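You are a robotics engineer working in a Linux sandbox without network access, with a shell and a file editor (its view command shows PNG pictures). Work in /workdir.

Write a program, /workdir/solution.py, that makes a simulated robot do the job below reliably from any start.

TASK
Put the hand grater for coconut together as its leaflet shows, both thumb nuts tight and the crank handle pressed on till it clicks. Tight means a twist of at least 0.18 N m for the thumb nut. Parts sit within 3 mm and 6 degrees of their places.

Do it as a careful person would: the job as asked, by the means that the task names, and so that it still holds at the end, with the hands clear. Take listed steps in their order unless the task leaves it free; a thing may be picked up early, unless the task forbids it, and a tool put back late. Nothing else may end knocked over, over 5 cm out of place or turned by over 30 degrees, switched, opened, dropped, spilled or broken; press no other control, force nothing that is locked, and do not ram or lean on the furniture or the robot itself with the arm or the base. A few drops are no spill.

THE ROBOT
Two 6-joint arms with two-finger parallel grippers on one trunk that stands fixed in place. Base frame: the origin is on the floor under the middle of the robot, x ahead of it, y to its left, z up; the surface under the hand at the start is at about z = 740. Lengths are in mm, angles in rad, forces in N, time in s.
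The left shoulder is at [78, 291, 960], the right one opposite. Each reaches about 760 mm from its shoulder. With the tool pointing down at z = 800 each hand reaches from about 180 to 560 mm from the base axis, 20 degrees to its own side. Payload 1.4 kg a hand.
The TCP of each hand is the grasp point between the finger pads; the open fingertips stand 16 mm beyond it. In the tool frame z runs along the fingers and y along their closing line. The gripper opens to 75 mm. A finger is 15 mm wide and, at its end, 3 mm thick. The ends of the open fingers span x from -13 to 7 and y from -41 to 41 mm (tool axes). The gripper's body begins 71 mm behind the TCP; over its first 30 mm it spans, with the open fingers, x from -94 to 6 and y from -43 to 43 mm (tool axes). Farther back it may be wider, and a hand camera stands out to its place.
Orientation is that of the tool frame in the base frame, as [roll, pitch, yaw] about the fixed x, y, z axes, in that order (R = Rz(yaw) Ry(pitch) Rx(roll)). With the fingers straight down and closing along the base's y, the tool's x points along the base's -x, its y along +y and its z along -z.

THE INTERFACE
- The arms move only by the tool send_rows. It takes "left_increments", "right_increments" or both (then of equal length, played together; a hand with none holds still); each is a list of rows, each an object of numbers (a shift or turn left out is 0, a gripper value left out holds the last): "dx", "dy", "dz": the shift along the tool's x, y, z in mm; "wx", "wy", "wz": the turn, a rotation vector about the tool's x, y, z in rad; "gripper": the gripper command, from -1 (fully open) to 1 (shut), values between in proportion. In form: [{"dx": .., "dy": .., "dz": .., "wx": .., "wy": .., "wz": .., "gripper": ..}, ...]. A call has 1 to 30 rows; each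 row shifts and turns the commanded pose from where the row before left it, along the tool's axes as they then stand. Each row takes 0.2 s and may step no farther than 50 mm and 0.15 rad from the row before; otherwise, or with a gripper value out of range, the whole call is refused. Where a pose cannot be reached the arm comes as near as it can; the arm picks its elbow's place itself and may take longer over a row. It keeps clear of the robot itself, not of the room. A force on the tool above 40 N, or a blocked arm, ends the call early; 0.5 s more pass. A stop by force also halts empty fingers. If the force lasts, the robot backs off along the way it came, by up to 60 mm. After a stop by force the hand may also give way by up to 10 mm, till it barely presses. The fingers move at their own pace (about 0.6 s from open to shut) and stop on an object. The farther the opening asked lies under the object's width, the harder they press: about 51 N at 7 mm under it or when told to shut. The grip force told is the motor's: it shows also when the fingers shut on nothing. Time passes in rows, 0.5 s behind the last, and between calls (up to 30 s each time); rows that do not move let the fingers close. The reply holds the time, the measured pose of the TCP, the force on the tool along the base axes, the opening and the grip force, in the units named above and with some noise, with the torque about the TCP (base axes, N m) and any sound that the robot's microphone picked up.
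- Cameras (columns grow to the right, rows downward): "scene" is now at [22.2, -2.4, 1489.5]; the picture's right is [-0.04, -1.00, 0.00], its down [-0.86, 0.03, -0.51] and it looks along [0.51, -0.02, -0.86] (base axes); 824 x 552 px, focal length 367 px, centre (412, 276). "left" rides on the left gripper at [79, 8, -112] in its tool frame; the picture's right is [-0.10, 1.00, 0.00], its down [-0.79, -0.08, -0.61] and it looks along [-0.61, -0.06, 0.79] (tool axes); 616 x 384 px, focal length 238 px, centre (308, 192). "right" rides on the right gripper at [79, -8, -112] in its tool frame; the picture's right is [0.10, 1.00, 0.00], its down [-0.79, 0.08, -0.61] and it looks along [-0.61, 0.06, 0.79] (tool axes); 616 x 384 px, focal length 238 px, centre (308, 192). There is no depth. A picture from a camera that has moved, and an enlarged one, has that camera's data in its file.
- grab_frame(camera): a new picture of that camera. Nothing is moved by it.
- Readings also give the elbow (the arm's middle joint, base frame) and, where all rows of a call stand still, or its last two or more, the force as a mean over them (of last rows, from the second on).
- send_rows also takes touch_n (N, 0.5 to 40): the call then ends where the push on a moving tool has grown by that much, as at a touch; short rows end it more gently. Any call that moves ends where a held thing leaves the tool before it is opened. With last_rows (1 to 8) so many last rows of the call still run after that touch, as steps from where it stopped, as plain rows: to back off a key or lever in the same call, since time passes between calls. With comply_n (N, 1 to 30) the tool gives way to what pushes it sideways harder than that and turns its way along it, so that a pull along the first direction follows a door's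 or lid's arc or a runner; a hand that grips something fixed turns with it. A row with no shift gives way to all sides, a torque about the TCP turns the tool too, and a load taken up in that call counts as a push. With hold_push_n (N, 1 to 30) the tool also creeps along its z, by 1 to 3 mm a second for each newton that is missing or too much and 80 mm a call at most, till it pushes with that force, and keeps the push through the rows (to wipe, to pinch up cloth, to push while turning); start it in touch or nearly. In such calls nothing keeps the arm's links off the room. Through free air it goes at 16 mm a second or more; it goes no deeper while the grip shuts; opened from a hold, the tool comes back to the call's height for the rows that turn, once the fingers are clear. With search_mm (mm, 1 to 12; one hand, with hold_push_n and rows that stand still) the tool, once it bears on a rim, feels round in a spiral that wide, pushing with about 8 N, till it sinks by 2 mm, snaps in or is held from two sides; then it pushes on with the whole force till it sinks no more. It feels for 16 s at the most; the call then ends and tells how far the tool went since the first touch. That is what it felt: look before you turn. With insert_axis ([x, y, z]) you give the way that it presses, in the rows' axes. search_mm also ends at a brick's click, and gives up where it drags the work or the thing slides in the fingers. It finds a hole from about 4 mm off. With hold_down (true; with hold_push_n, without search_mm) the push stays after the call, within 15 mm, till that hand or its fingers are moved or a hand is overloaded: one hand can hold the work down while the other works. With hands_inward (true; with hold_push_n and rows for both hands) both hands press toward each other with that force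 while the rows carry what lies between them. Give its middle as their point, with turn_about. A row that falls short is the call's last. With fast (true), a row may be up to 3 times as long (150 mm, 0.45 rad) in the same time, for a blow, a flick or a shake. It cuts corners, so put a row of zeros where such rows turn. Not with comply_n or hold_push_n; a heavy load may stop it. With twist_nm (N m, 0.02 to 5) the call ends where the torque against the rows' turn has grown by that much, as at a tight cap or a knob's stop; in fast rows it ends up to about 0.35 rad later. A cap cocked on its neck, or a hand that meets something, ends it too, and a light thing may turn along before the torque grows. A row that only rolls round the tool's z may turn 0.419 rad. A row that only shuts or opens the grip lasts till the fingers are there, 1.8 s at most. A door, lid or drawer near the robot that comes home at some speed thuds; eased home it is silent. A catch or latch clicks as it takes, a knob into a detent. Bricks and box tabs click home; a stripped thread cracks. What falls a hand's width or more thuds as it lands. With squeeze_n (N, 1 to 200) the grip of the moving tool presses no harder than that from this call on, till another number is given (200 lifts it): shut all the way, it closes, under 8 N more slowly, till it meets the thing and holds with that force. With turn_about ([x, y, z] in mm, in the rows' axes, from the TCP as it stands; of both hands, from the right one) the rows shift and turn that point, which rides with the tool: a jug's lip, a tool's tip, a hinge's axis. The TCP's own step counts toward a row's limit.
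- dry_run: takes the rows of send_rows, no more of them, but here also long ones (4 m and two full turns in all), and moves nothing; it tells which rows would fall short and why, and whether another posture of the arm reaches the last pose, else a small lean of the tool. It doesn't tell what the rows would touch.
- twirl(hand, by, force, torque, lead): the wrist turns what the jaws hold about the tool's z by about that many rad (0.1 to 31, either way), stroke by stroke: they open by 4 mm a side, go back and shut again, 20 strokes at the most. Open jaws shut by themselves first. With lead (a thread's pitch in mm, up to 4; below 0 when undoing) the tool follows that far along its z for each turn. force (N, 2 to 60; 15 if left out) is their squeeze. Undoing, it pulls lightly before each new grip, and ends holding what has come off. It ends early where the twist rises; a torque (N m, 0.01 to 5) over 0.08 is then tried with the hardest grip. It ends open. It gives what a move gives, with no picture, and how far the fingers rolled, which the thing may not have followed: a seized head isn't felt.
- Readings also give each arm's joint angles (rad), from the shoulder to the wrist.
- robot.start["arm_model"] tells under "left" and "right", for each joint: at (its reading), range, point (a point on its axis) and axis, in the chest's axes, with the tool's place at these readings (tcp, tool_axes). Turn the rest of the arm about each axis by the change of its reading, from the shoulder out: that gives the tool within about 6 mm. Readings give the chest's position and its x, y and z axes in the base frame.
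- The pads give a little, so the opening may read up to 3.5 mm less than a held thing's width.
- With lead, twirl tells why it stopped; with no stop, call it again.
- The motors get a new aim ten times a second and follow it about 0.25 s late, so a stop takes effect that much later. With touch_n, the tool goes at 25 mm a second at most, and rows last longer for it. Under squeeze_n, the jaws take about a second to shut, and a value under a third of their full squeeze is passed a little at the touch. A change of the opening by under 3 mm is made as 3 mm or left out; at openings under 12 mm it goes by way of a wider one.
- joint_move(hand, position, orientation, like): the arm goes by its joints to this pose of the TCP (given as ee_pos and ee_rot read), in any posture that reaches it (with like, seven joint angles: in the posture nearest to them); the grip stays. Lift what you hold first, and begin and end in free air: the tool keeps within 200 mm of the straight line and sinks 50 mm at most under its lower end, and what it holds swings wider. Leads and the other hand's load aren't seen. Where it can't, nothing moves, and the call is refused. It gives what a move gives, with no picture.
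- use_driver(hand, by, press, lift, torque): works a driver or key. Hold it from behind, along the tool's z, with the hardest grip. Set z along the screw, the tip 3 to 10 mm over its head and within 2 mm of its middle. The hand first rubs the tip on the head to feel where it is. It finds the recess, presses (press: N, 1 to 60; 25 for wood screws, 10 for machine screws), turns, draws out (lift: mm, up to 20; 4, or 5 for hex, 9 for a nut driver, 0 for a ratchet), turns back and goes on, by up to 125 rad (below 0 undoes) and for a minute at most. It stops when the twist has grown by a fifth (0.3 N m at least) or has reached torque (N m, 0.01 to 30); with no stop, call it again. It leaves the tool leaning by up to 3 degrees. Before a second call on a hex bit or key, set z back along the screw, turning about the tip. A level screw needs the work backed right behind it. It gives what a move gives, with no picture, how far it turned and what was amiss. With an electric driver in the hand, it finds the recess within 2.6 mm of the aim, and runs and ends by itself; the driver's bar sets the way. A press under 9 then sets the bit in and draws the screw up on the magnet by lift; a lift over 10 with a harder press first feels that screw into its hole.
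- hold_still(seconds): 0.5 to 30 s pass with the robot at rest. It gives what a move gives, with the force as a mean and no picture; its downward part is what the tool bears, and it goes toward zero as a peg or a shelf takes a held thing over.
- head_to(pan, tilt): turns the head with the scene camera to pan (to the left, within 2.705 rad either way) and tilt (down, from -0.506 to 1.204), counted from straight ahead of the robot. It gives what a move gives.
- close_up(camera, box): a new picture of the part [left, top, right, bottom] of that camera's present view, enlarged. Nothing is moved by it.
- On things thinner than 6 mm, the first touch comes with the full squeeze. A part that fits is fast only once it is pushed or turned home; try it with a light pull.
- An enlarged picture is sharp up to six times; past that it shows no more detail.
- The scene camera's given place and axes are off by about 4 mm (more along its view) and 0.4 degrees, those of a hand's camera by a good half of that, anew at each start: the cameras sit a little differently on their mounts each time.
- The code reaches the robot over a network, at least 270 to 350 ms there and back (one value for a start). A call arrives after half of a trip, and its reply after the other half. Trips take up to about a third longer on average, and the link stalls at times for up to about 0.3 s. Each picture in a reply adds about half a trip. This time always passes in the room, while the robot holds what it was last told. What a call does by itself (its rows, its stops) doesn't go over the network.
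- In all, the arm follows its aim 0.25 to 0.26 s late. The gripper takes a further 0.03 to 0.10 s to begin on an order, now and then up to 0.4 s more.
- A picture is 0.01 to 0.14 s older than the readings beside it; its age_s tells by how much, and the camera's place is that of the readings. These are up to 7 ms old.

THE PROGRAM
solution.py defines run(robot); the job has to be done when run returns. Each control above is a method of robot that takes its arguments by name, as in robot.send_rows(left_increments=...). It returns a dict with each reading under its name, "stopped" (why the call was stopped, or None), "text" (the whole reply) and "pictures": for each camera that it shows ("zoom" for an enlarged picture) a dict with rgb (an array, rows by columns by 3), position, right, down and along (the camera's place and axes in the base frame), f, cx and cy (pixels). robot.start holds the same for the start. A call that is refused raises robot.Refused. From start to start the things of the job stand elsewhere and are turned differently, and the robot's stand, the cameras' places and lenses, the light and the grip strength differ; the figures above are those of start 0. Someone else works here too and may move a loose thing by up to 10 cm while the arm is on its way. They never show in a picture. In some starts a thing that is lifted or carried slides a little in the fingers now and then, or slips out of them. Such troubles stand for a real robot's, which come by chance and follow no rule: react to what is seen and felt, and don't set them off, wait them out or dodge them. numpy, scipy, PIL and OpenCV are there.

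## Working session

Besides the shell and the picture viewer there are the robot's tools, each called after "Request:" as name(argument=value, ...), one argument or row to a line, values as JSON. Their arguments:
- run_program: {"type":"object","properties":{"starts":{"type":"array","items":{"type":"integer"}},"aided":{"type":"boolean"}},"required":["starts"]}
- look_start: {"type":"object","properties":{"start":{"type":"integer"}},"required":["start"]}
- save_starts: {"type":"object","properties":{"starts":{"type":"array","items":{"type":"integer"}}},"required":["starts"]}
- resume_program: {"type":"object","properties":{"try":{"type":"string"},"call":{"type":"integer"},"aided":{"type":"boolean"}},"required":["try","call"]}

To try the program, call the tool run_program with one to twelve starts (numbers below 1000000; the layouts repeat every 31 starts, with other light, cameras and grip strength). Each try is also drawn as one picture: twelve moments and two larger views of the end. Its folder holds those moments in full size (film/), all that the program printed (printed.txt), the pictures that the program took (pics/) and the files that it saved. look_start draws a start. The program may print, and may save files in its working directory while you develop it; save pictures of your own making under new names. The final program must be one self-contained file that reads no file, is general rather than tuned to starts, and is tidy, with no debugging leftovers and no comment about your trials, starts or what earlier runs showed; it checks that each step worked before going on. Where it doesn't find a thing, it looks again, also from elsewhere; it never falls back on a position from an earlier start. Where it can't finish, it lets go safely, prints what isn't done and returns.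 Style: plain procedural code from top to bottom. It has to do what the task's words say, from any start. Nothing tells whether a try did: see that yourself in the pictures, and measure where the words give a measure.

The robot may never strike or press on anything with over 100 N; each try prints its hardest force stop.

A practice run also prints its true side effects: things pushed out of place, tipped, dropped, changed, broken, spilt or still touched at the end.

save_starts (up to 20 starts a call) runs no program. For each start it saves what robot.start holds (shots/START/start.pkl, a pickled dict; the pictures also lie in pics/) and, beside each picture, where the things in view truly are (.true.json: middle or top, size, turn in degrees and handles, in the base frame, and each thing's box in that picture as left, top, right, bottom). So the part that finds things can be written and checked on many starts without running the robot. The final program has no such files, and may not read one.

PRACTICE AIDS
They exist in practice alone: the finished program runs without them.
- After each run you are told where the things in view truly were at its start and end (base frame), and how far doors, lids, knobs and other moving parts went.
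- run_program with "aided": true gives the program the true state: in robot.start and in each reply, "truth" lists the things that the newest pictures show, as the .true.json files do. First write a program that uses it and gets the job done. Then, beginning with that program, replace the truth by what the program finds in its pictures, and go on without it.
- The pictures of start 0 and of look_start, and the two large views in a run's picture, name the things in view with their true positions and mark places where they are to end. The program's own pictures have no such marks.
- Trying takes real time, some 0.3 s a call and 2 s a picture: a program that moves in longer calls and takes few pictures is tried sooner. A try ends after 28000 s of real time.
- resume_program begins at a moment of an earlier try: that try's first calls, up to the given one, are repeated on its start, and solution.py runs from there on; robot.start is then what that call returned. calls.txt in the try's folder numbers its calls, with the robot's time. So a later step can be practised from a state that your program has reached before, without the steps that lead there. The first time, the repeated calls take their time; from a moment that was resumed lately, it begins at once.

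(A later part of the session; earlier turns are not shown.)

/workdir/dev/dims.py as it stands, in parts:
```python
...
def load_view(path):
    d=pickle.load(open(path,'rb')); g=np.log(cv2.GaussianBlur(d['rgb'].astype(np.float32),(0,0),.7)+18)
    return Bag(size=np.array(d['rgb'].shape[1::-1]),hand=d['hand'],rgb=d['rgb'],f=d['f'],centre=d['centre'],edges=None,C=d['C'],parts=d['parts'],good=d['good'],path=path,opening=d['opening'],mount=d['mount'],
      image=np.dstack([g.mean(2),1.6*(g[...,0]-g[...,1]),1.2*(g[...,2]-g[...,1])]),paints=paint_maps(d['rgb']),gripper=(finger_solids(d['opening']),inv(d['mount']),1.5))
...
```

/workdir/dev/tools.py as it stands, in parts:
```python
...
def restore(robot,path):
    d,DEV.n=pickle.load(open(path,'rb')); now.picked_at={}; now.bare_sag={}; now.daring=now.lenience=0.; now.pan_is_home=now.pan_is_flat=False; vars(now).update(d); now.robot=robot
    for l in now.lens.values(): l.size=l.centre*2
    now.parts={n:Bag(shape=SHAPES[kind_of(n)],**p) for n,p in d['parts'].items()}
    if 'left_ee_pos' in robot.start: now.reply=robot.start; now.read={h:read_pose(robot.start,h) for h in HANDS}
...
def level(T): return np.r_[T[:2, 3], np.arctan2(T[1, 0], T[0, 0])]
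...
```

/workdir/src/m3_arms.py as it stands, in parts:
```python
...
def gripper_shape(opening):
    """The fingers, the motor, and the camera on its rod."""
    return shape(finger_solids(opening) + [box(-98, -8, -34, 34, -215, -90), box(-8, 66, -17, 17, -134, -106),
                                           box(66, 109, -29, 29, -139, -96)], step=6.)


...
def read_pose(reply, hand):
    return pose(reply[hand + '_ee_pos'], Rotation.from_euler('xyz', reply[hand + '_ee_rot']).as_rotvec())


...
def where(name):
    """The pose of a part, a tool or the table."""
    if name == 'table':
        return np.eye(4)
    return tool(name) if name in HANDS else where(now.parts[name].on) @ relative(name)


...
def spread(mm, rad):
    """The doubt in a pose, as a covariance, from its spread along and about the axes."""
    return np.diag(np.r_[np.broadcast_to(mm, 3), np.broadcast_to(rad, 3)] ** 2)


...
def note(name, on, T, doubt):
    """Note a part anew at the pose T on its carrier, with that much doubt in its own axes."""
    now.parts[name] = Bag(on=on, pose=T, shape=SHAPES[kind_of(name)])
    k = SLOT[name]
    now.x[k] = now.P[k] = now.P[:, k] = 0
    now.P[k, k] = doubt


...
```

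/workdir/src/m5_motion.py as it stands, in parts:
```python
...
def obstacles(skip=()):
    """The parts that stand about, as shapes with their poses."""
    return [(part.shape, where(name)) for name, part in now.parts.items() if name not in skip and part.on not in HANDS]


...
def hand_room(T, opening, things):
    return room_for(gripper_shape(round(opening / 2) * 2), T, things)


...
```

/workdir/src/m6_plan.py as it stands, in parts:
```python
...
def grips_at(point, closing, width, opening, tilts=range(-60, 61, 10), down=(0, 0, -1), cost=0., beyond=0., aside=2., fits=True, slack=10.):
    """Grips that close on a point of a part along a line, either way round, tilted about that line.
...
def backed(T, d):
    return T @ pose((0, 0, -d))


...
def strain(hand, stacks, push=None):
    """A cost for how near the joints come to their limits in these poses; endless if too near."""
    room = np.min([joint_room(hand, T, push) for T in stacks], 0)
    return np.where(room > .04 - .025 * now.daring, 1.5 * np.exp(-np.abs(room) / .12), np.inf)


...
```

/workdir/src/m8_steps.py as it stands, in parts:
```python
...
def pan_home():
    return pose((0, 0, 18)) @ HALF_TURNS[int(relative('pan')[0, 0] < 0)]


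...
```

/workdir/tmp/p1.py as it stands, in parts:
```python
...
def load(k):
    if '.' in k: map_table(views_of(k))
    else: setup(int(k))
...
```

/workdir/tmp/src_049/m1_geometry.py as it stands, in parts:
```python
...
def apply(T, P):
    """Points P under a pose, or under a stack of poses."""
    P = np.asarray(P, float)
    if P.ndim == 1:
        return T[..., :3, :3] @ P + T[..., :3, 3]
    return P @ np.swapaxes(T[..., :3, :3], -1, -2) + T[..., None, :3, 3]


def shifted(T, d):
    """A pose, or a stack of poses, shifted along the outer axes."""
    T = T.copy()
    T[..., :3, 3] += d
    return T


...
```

```bash
cd /workdir; cat > tmp/st.py <<'E'
exec(open('/workdir/dev/dims.py').read())
def say(*a): print(*a)
def state(rs,n):
    """checkpoint before call n, with the parts as in view n"""
    r_,_,s_=rs.partition("."); run=glob.glob(f"/workdir/runs/{int(r_):03d}_start{s_}")[0]
    ck=max(int(f.split('/ck')[1][:-4]) for f in glob.glob(run+'/ck*.pkl') if int(f.split('/ck')[1][:-4])<=n)
    restore(Bag(start={}),f'{run}/ck{ck}.pkl'); v=load_view(f'{run}/ov/{n:04d}.pkl')
    L=[e for e in pickle.load(open(run+'/log.pkl','rb')) if e['n']<=n and 'left_ee_pos' in e['reply']]
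    now.reply=L[-1]['reply']; now.read={h:read_pose(now.reply,h) for h in HANDS}
    now.parts={}
    for name,(on,W) in sorted(v.parts.items(),key=lambda kv:kv[0]!='frame'):
        note(name,on,inv(where(on))@W,spread(.5,.005))
    return v
E
cat > tmp/c4.py <<'E'
exec(open('/workdir/tmp/st.py').read())
state('50.77',295)
print(level(where('frame')),rel('block 1'),rel('block 2'),rel('pan'))
things=obstacles(['pan']); ends=[where('pan'), where('frame') @ pan_home()]
for y in (0,15,-15,30,-30,40,-40):
  for tip in grips_at((0, y, 0), (1, 0, 0), 0, 0, tilts=range(-60, 61, 5), beyond=16, cost=abs(y) / 60):
    tip.T = shifted(tip.T, UP * (3 - apply(tip.T, gripper_shape(0).corners)[:, 2].min()))
    for hand in HANDS:
        st=strain(hand, [S @ T for S in ends for T in (tip.T, backed(tip.T, 50))])
        if st<9:
            rooms=[hand_room(T,0,things+[(SHAPES['pan'],S)]) for S in ends for T in (shifted(S @ tip.T, UP * 8), backed(S @ tip.T, 50))]
            if min(rooms)>-3: print(y,hand,np.round(tip.T[:3,2],2),np.round(tip.T[:3,0],2),round(float(st),2),np.round(rooms,1))
E
python tmp/c4.py
```

```text
[392.3   47.49   1.5 ] [59.68 -0.4  81.99 -0.02 -0.05 -0.83] [-59.81  -0.38  81.52   0.08  -0.13  -0.26] [  3.47   0.16  18.05   0.03  -0.01 178.78]
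0 right [ 0.    0.09 -1.  ] [0.   1.   0.09] 0.96 [-1.5  6.5  2.3 10.8]
0 right [ 0.    0.17 -0.98] [0.   0.98 0.17] 0.77 [-1.5  6.8  2.3  9.5]
0 right [ 0.    0.26 -0.97] [0.   0.97 0.26] 0.63 [-1.5  6.1  2.3  6.9]
0 right [ 0.    0.34 -0.94] [0.   0.94 0.34] 0.53 [-1.5  4.1  2.2  6. ]
0 right [ 0.    0.42 -0.91] [0.   0.91 0.42] 0.45 [-0.8  2.5  0.9  6. ]
0 right [ 0.    0.5  -0.87] [0.   0.87 0.5 ] 0.4 [-2.6  2.4 -2.6  6. ]
0 left [ 0.    0.71 -0.71] [ 0.   -0.71 -0.71] 0.0 [-1.5  1.6  2.3  1.7]
0 right [ 0.    0.71 -0.71] [ 0.   -0.71 -0.71] 0.02 [-1.5  1.6  2.3  1.7]
0 left [ 0.    0.64 -0.77] [ 0.   -0.77 -0.64] 0.0 [-1.5  4.   2.3  6. ]
0 right [ 0.    0.64 -0.77] [ 0.   -0.77 -0.64] 0.03 [-1.5  4.   2.3  6. ]
0 left [ 0.    0.57 -0.82] [ 0.   -0.82 -0.57] 0.0 [-1.5  3.1  2.3  6. ]
0 right [ 0.    0.57 -0.82] [ 0.   -0.82 -0.57] 0.04 [-1.5  3.1  2.3  6. ]
0 left [ 0.    0.5  -0.87] [ 0.   -0.87 -0.5 ] 0.0 [-1.5  3.4  2.   6. ]
0 right [ 0.    0.5  -0.87] [ 0.   -0.87 -0.5 ] 0.05 [-1.5  3.4  2.   6. ]
0 left [ 0.    0.42 -0.91] [ 0.   -0.91 -0.42] 0.0 [-1.5  4.6  1.9  6. ]
0 right [ 0.    0.42 -0.91] [ 0.   -0.91 -0.42] 0.07 [-1.5  4.6  1.9  6. ]
0 left [ 0.    0.34 -0.94] [ 0.   -0.94 -0.34] 0.01 [-1.5  6.3  1.9  9.4]
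0 right [ 0.    0.34 -0.94] [ 0.   -0.94 -0.34] 0.1 [-1.5  6.3  1.9  9.4]
0 left [ 0.    0.26 -0.97] [ 0.   -0.97 -0.26] 0.01 [-1.5 10.   1.9 12.5]
0 right [ 0.    0.26 -0.97] [ 0.   -0.97 -0.26] 0.15 [-1.5 10.   1.9 12.5]
0 left [ 0.    0.17 -0.98] [ 0.   -0.98 -0.17] 0.02 [-1.5 15.1  1.9 15.2]
0 right [ 0.    0.17 -0.98] [ 0.   -0.98 -0.17] 0.25 [-1.5 15.1  1.9 15.2]
0 left [ 0.    0.09 -1.  ] [ 0.   -1.   -0.09] 0.03 [-1.5 13.3  1.9 11. ]
0 right [ 0.    0.09 -1.  ] [ 0.   -1.   -0.09] 0.44 [-1.5 13.3  1.9 11. ]
0 left [ 0.  0. -1.] [ 0. -1.  0.] 0.06 [-1.4 13.   1.9 11. ]
0 right [ 0.  0. -1.] [ 0. -1.  0.] 0.84 [-1.4 13.   1.9 11. ]
0 left [ 0.   -0.09 -1.  ] [ 0.   -1.    0.09] 0.12 [-1.3 13.3  1.9 10.8]
0 left [ 0.   -0.17 -0.98] [ 0.   -0.98  0.17] 0.33 [-1.3  9.5  1.9  9.5]
15 right [ 0.    0.17 -0.98] [0.   0.98 0.17] 0.99 [-1.5  6.1  1.9  7.3]
15 right [ 0.    0.26 -0.97] [0.   0.97 0.26] 0.82 [-1.5  2.9  2.   6. ]
15 right [ 0.    0.34 -0.94] [0.   0.94 0.34] 0.7 [-1.5  1.   2.3  6. ]
15 right [ 0.    0.42 -0.91] [0.   0.91 0.42] 0.61 [-1.5  1.   1.5  6. ]
15 left [ 0.    0.87 -0.5 ] [ 0.   -0.5  -0.87] 0.02 [1.1 7.2 6.  7.3]
15 right [ 0.    0.87 -0.5 ] [ 0.   -0.5  -0.87] 0.01 [1.1 7.2 6.  7.3]
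15 left [ 0.    0.82 -0.57] [ 0.   -0.57 -0.82] 0.01 [1.1 8.5 6.  8.7]
15 right [ 0.    0.82 -0.57] [ 0.   -0.57 -0.82] 0.02 [1.1 8.5 6.  8.7]
15 left [ 0.    0.77 -0.64] [ 0.   -0.64 -0.77] 0.01 [-1.5  2.4  2.3  6. ]
15 right [ 0.    0.77 -0.64] [ 0.   -0.64 -0.77] 0.02 [-1.5  2.4  2.3  6. ]
15 left [ 0.    0.71 -0.71] [ 0.   -0.71 -0.71] 0.0 [-1.5  1.   2.3  6. ]
15 right [ 0.    0.71 -0.71] [ 0.   -0.71 -0.71] 0.03 [-1.5  1.   2.3  6. ]
15 left [ 0.    0.64 -0.77] [ 0.   -0.77 -0.64] 0.0 [-1.5  1.   2.3  6. ]
15 right [ 0.    0.64 -0.77] [ 0.   -0.77 -0.64] 0.03 [-1.5  1.   2.3  6. ]
15 left [ 0.    0.57 -0.82] [ 0.   -0.82 -0.57] 0.0 [-1.5  1.   2.   6. ]
15 right [ 0.    0.57 -0.82] [ 0.   -0.82 -0.57] 0.04 [-1.5  1.   2.   6. ]
15 left [ 0.    0.5  -0.87] [ 0.   -0.87 -0.5 ] 0.0 [-1.5  1.2  1.9  6. ]
15 right [ 0.    0.5  -0.87] [ 0.   -0.87 -0.5 ] 0.06 [-1.5  1.2  1.9  6. ]
15 left [ 0.    0.42 -0.91] [ 0.   -0.91 -0.42] 0.01 [-1.5  4.9  1.8  6. ]
15 right [ 0.    0.42 -0.91] [ 0.   -0.91 -0.42] 0.09 [-1.5  4.9  1.8  6. ]
15 left [ 0.    0.34 -0.94] [ 0.   -0.94 -0.34] 0.01 [-1.5  8.3  1.9  8.5]
15 right [ 0.    0.34 -0.94] [ 0.   -0.94 -0.34] 0.13 [-1.5  8.3  1.9  8.5]
15 left [ 0.    0.26 -0.97] [ 0.   -0.97 -0.26] 0.01 [-1.5 11.9  1.9 12. ]
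15 right [ 0.    0.26 -0.97] [ 0.   -0.97 -0.26] 0.2 [-1.5 11.9  1.9 12. ]
15 left [ 0.    0.17 -0.98] [ 0.   -0.98 -0.17] 0.02 [-1.4 14.8  1.9 14.9]
15 right [ 0.    0.17 -0.98] [ 0.   -0.98 -0.17] 0.34 [-1.4 14.8  1.9 14.9]
15 left [ 0.    0.09 -1.  ] [ 0.   -1.   -0.09] 0.04 [-1.3 13.3  1.9 11. ]
15 right [ 0.    0.09 -1.  ] [ 0.   -1.   -0.09] 0.64 [-1.3 13.3  1.9 11. ]
15 left [ 0.  0. -1.] [ 0. -1.  0.] 0.09 [-1.3 13.3  1.9 11. ]
15 left [ 0.   -0.09 -1.  ] [ 0.   -1.    0.09] 0.2 [-1.3 13.2  1.9 11. ]
15 left [ 0.   -0.17 -0.98] [ 0.   -0.98  0.17] 0.75 [-1.2 11.6  1.9 10.9]
-15 right [ 0.  0. -1.] [0. 1. 0.] 0.97 [-1.5  8.4  2.3 11.6]
-15 right [ 0.    0.09 -1.  ] [0.   1.   0.09] 0.74 [-1.5  6.5  2.3 11.2]
-15 right [ 0.    0.17 -0.98] [0.   0.98 0.17] 0.59 [-1.5  6.2  2.3 10.9]
-15 right [ 0.    0.26 -0.97] [0.   0.97 0.26] 0.48 [ 0.8  6.4  2.3 10.2]
-15 right [ 0.    0.34 -0.94] [0.   0.94 0.34] 0.39 [-0.5  6.7 -0.5  8.6]
-15 left [ 0.    0.57 -0.82] [ 0.   -0.82 -0.57] 0.0 [-1.5  5.4  2.3  5.3]
-15 right [ 0.    0.57 -0.82] [ 0.   -0.82 -0.57] 0.03 [-1.5  5.4  2.3  5.3]
-15 left [ 0.    0.5  -0.87] [ 0.   -0.87 -0.5 ] 0.0 [-1.5  7.8  2.3  9.5]
-15 right [ 0.    0.5  -0.87] [ 0.   -0.87 -0.5 ] 0.04 [-1.5  7.8  2.3  9.5]
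-15 left [ 0.    0.42 -0.91] [ 0.   -0.91 -0.42] 0.0 [-1.5  6.3  2.3  9.4]
-15 right [ 0.    0.42 -0.91] [ 0.   -0.91 -0.42] 0.06 [-1.5  6.3  2.3  9.4]
-15 left [ 0.    0.34 -0.94] [ 0.   -0.94 -0.34] 0.01 [-1.5  6.5  1.9 10.3]
-15 right [ 0.    0.34 -0.94] [ 0.   -0.94 -0.34] 0.08 [-1.5  6.5  1.9 10.3]
-15 left [ 0.    0.26 -0.97] [ 0.   -0.97 -0.26] 0.01 [-1.5  6.7  1.9 11.2]
-15 right [ 0.    0.26 -0.97] [ 0.   -0.97 -0.26] 0.12 [-1.5  6.7  1.9 11.2]
-15 left [ 0.    0.17 -0.98] [ 0.   -0.98 -0.17] 0.01 [-1.5  7.5  1.9 11.7]
-15 right [ 0.    0.17 -0.98] [ 0.   -0.98 -0.17] 0.19 [-1.5  7.5  1.9 11.7]
-15 left [ 0.    0.09 -1.  ] [ 0.   -1.   -0.09] 0.02 [-1.5 13.3  1.9 12.3]
-15 right [ 0.    0.09 -1.  ] [ 0.   -1.   -0.09] 0.31 [-1.5 13.3  1.9 12.3]
-15 left [ 0.  0. -1.] [ 0. -1.  0.] 0.04 [-1.5 13.3  1.9 11. ]
-15 right [ 0.  0. -1.] [ 0. -1.  0.] 0.56 [-1.5 13.3  1.9 11. ]
-15 left [ 0.   -0.09 -1.  ] [ 0.   -1.    0.09] 0.08 [-1.4 12.6  1.9 11. ]
-15 left [ 0.   -0.17 -0.98] [ 0.   -0.98  0.17] 0.18 [-1.4  7.4  1.9  7.3]
-15 left [ 0.   -0.26 -0.97] [ 0.   -0.97  0.26] 0.84 [-1.3  3.9  1.9  6. ]
30 right [ 0.    0.26 -0.97] [0.   0.97 0.26] 1.07 [-1.5  1.   1.9  6. ]
30 right [ 0.    0.34 -0.94] [0.   0.94 0.34] 0.92 [-1.5  1.   1.9  6. ]
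30 right [ 0.    0.42 -0.91] [0.   0.91 0.42] 0.82 [-1.5  1.   1.4  6. ]
30 left [ 0.    0.87 -0.5 ] [ 0.   -0.5  -0.87] 0.01 [1.1 7.5 4.1 8.1]
30 right [ 0.    0.87 -0.5 ] [ 0.   -0.5  -0.87] 0.01 [1.1 7.5 4.1 8.1]
30 left [ 0.    0.82 -0.57] [ 0.   -0.57 -0.82] 0.01 [-1.5  1.   2.3  6. ]
30 right [ 0.    0.82 -0.57] [ 0.   -0.57 -0.82] 0.02 [-1.5  1.   2.3  6. ]
30 left [ 0.    0.77 -0.64] [ 0.   -0.64 -0.77] 0.0 [-1.5  1.   2.2  6. ]
30 right [ 0.    0.77 -0.64] [ 0.   -0.64 -0.77] 0.02 [-1.5  1.   2.2  6. ]
30 left [ 0.    0.71 -0.71] [ 0.   -0.71 -0.71] 0.0 [-1.5  1.   2.   6. ]
30 right [ 0.    0.71 -0.71] [ 0.   -0.71 -0.71] 0.03 [-1.5  1.   2.   6. ]
30 left [ 0.    0.64 -0.77] [ 0.   -0.77 -0.64] 0.0 [-1.5  1.   1.9  6. ]
30 right [ 0.    0.64 -0.77] [ 0.   -0.77 -0.64] 0.04 [-1.5  1.   1.9  6. ]
30 left [ 0.    0.57 -0.82] [ 0.   -0.82 -0.57] 0.0 [-1.5  1.2  1.8  6. ]
30 right [ 0.    0.57 -0.82] [ 0.   -0.82 -0.57] 0.05 [-1.5  1.2  1.8  6. ]
30 left [ 0.    0.5  -0.87] [ 0.   -0.87 -0.5 ] 0.0 [-1.5  1.5  1.9  6. ]
30 right [ 0.    0.5  -0.87] [ 0.   -0.87 -0.5 ] 0.08 [-1.5  1.5  1.9  6. ]
30 left [ 0.    0.42 -0.91] [ 0.   -0.91 -0.42] 0.01 [-1.5  4.2  1.9  6. ]
30 right [ 0.    0.42 -0.91] [ 0.   -0.91 -0.42] 0.11 [-1.5  4.2  1.9  6. ]
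30 left [ 0.    0.34 -0.94] [ 0.   -0.94 -0.34] 0.01 [-1.4  9.1  1.9  8.2]
30 right [ 0.    0.34 -0.94] [ 0.   -0.94 -0.34] 0.17 [-1.4  9.1  1.9  8.2]
30 left [ 0.    0.26 -0.97] [ 0.   -0.97 -0.26] 0.02 [-1.3 11.7  1.9 12.6]
30 right [ 0.    0.26 -0.97] [ 0.   -0.97 -0.26] 0.27 [-1.3 11.7  1.9 12.6]
30 left [ 0.    0.17 -0.98] [ 0.   -0.98 -0.17] 0.03 [-1.3 13.3  1.9 12.6]
30 right [ 0.    0.17 -0.98] [ 0.   -0.98 -0.17] 0.48 [-1.3 13.3  1.9 12.6]
30 left [ 0.    0.09 -1.  ] [ 0.   -1.   -0.09] 0.06 [-1.3 13.3  1.9 11. ]
30 right [ 0.    0.09 -1.  ] [ 0.   -1.   -0.09] 0.96 [-1.3 13.3  1.9 11. ]
30 left [ 0.  0. -1.] [ 0. -1.  0.] 0.14 [-1.2 13.1  1.9 11. ]
30 left [ 0.   -0.09 -1.  ] [ 0.   -1.    0.09] 0.4 [ 1.4 13.3  1.4 10.8]
-30 right [ 0.  0. -1.] [0. 1. 0.] 0.75 [-1.5  8.   2.3 11.2]
-30 right [ 0.    0.09 -1.  ] [0.   1.   0.09] 0.57 [ 1.1  7.4  1.4 10.8]
-30 right [ 0.    0.17 -0.98] [0.   0.98 0.17] 0.45 [-1.1  7.  -1.1 11.1]
-30 right [ 0.    0.26 -0.97] [0.   0.97 0.26] 0.36 [-0.7  7.2 -0.7 11.4]
-30 right [ 0.    0.34 -0.94] [0.   0.94 0.34] 0.29 [-2.6  8.1 -2.6 12. ]
-30 left [ 0.    0.5  -0.87] [ 0.   -0.87 -0.5 ] 0.0 [1.1 6.9 2.3 7. ]
-30 right [ 0.    0.5  -0.87] [ 0.   -0.87 -0.5 ] 0.03 [1.1 6.9 2.3 7. ]
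-30 left [ 0.    0.42 -0.91] [ 0.   -0.91 -0.42] 0.0 [-1.5  9.5  2.3  9.5]
-30 right [ 0.    0.42 -0.91] [ 0.   -0.91 -0.42] 0.05 [-1.5  9.5  2.3  9.5]
-30 left [ 0.    0.34 -0.94] [ 0.   -0.94 -0.34] 0.0 [-1.5  8.5  2.2 12.1]
-30 right [ 0.    0.34 -0.94] [ 0.   -0.94 -0.34] 0.06 [-1.5  8.5  2.2 12.1]
-30 left [ 0.    0.26 -0.97] [ 0.   -0.97 -0.26] 0.01 [-1.5  7.6  1.8 11. ]
-30 right [ 0.    0.26 -0.97] [ 0.   -0.97 -0.26] 0.09 [-1.5  7.6  1.8 11. ]
-30 left [ 0.    0.17 -0.98] [ 0.   -0.98 -0.17] 0.01 [-1.5  7.1  1.9 11.1]
-30 right [ 0.    0.17 -0.98] [ 0.   -0.98 -0.17] 0.14 [-1.5  7.1  1.9 11.1]
-30 left [ 0.    0.09 -1.  ] [ 0.   -1.   -0.09] 0.02 [-1.5  7.4  1.9 10.6]
-30 right [ 0.    0.09 -1.  ] [ 0.   -1.   -0.09] 0.23 [-1.5  7.4  1.9 10.6]
-30 left [ 0.  0. -1.] [ 0. -1.  0.] 0.03 [-1.5 12.3  1.9 11. ]
-30 right [ 0.  0. -1.] [ 0. -1.  0.] 0.39 [-1.5 12.3  1.9 11. ]
-30 left [ 0.   -0.09 -1.  ] [ 0.   -1.    0.09] 0.05 [-1.5 11.8  1.9 10.7]
-30 right [ 0.   -0.09 -1.  ] [ 0.   -1.    0.09] 0.73 [-1.5 11.8  1.9 10.7]
-30 left [ 0.   -0.17 -0.98] [ 0.   -0.98  0.17] 0.11 [-1.5  5.3  1.9  6. ]
-30 left [ 0.   -0.26 -0.97] [ 0.   -0.97  0.26] 0.41 [-1.5  3.7  1.8  6. ]
40 right [ 0.    0.42 -0.91] [0.   0.91 0.42] 0.98 [-1.5  1.   1.3  6. ]
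40 right [ 0.    0.5  -0.87] [0.   0.87 0.5 ] 0.91 [-1.5  1.  -2.6  6. ]
40 right [ 0.    0.57 -0.82] [0.   0.82 0.57] 0.88 [-1.5  1.  -2.6  6. ]
40 left [ 0.    0.87 -0.5 ] [ 0.   -0.5  -0.87] 0.01 [-1.5  1.   2.3  6. ]
40 right [ 0.    0.87 -0.5 ] [ 0.   -0.5  -0.87] 0.02 [-1.5  1.   2.3  6. ]
40 left [ 0.    0.82 -0.57] [ 0.   -0.57 -0.82] 0.01 [-1.5  1.   2.3  6. ]
40 right [ 0.    0.82 -0.57] [ 0.   -0.57 -0.82] 0.02 [-1.5  1.   2.3  6. ]
40 left [ 0.    0.77 -0.64] [ 0.   -0.64 -0.77] 0.0 [-1.5  1.   2.   6. ]
40 right [ 0.    0.77 -0.64] [ 0.   -0.64 -0.77] 0.03 [-1.5  1.   2.   6. ]
40 left [ 0.    0.71 -0.71] [ 0.   -0.71 -0.71] 0.0 [-1.5  1.   1.9  6. ]
40 right [ 0.    0.71 -0.71] [ 0.   -0.71 -0.71] 0.03 [-1.5  1.   1.9  6. ]
40 left [ 0.    0.64 -0.77] [ 0.   -0.77 -0.64] 0.0 [-1.5  1.2  1.9  6. ]
40 right [ 0.    0.64 -0.77] [ 0.   -0.77 -0.64] 0.05 [-1.5  1.2  1.9  6. ]
40 left [ 0.    0.57 -0.82] [ 0.   -0.82 -0.57] 0.0 [-1.5  1.5  1.9  6. ]
40 right [ 0.    0.57 -0.82] [ 0.   -0.82 -0.57] 0.06 [-1.5  1.5  1.9  6. ]
40 left [ 0.    0.5  -0.87] [ 0.   -0.87 -0.5 ] 0.01 [-1.5  1.8  1.9  6. ]
40 right [ 0.    0.5  -0.87] [ 0.   -0.87 -0.5 ] 0.09 [-1.5  1.8  1.9  6. ]
40 left [ 0.    0.42 -0.91] [ 0.   -0.91 -0.42] 0.01 [-1.4  5.   1.9  6. ]
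40 right [ 0.    0.42 -0.91] [ 0.   -0.91 -0.42] 0.13 [-1.4  5.   1.9  6. ]
40 left [ 0.    0.34 -0.94] [ 0.   -0.94 -0.34] 0.01 [-1.3  9.1  1.9  9.4]
40 right [ 0.    0.34 -0.94] [ 0.   -0.94 -0.34] 0.2 [-1.3  9.1  1.9  9.4]
40 left [ 0.    0.26 -0.97] [ 0.   -0.97 -0.26] 0.02 [-1.3 13.1  1.9 14.4]
40 right [ 0.    0.26 -0.97] [ 0.   -0.97 -0.26] 0.33 [-1.3 13.1  1.9 14.4]
40 left [ 0.    0.17 -0.98] [ 0.   -0.98 -0.17] 0.04 [-1.2 13.3  1.9 11. ]
40 right [ 0.    0.17 -0.98] [ 0.   -0.98 -0.17] 0.62 [-1.2 13.3  1.9 11. ]
40 left [ 0.    0.09 -1.  ] [ 0.   -1.   -0.09] 0.08 [-1.2 13.3  1.1 11. ]
40 left [ 0.  0. -1.] [ 0. -1.  0.] 0.2 [-2.2 13.3 -2.2 11. ]
-40 right [ 0.   -0.09 -1.  ] [ 0.    1.   -0.09] 0.91 [-1.5  9.9  1.2 12.9]
-40 right [ 0.  0. -1.] [0. 1. 0.] 0.63 [-2.2  8.4 -2.2 11.4]
-40 right [ 0.    0.26 -0.97] [0.   0.97 0.26] 0.29 [-2.5  9.1 -2.5 12.5]
-40 right [ 0.    0.34 -0.94] [0.   0.94 0.34] 0.24 [-1.8 10.8 -1.8 12.7]
-40 right [ 0.    0.42 -0.91] [0.   0.91 0.42] 0.2 [-1.2 11.8 -1.2 11.8]
-40 right [ 0.    0.5  -0.87] [0.   0.87 0.5 ] 0.17 [-0.7 10.  -0.7 10. ]
-40 right [ 0.    0.57 -0.82] [0.   0.82 0.57] 0.14 [-1.  -0.4 -1.  -0.5]
-40 left [ 0.    0.5  -0.87] [ 0.   -0.87 -0.5 ] 0.0 [0.9 0.  0.9 0.2]
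-40 right [ 0.    0.5  -0.87] [ 0.   -0.87 -0.5 ] 0.03 [0.9 0.  0.9 0.2]
-40 left [ 0.    0.42 -0.91] [ 0.   -0.91 -0.42] 0.0 [ 0.4 11.6  2.3 11.9]
-40 right [ 0.    0.42 -0.91] [ 0.   -0.91 -0.42] 0.04 [ 0.4 11.6  2.3 11.9]
-40 left [ 0.    0.34 -0.94] [ 0.   -0.94 -0.34] 0.0 [-1.5 10.8  2.3 13. ]
-40 right [ 0.    0.34 -0.94] [ 0.   -0.94 -0.34] 0.06 [-1.5 10.8  2.3 13. ]
-40 left [ 0.    0.26 -0.97] [ 0.   -0.97 -0.26] 0.01 [-1.5  9.4  1.9 12.9]
-40 right [ 0.    0.26 -0.97] [ 0.   -0.97 -0.26] 0.08 [-1.5  9.4  1.9 12.9]
-40 left [ 0.    0.17 -0.98] [ 0.   -0.98 -0.17] 0.01 [-1.5  8.5  1.9 11.6]
-40 right [ 0.    0.17 -0.98] [ 0.   -0.98 -0.17] 0.12 [-1.5  8.5  1.9 11.6]
-40 left [ 0.    0.09 -1.  ] [ 0.   -1.   -0.09] 0.01 [-1.5  7.8  1.9 11.1]
-40 right [ 0.    0.09 -1.  ] [ 0.   -1.   -0.09] 0.19 [-1.5  7.8  1.9 11.1]
-40 left [ 0.  0. -1.] [ 0. -1.  0.] 0.02 [-1.5  8.3  1.9 11. ]
-40 right [ 0.  0. -1.] [ 0. -1.  0.] 0.32 [-1.5  8.3  1.9 11. ]
-40 left [ 0.   -0.09 -1.  ] [ 0.   -1.    0.09] 0.04 [-1.5 11.5  1.9 11. ]
-40 right [ 0.   -0.09 -1.  ] [ 0.   -1.    0.09] 0.56 [-1.5 11.5  1.9 11. ]
-40 left [ 0.   -0.17 -0.98] [ 0.   -0.98  0.17] 0.08 [-1.5  4.1  1.8  6. ]
-40 left [ 0.   -0.26 -0.97] [ 0.   -0.97  0.26] 0.28 [-1.5  3.4  1.9  6. ]
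```

```bash
cd /workdir; wc -l src/*
```

```text
    28 src/m0_head.py
   133 src/m1_geometry.py
    75 src/m2_parts.py
   214 src/m3_arms.py
   199 src/m4_vision.py
   290 src/m5_motion.py
   232 src/m6_plan.py
   289 src/m6a_find.py
   256 src/m7_handle.py
   345 src/m8_steps.py
   174 src/m8a_tow.py
   139 src/m9_run.py
  2374 total
```

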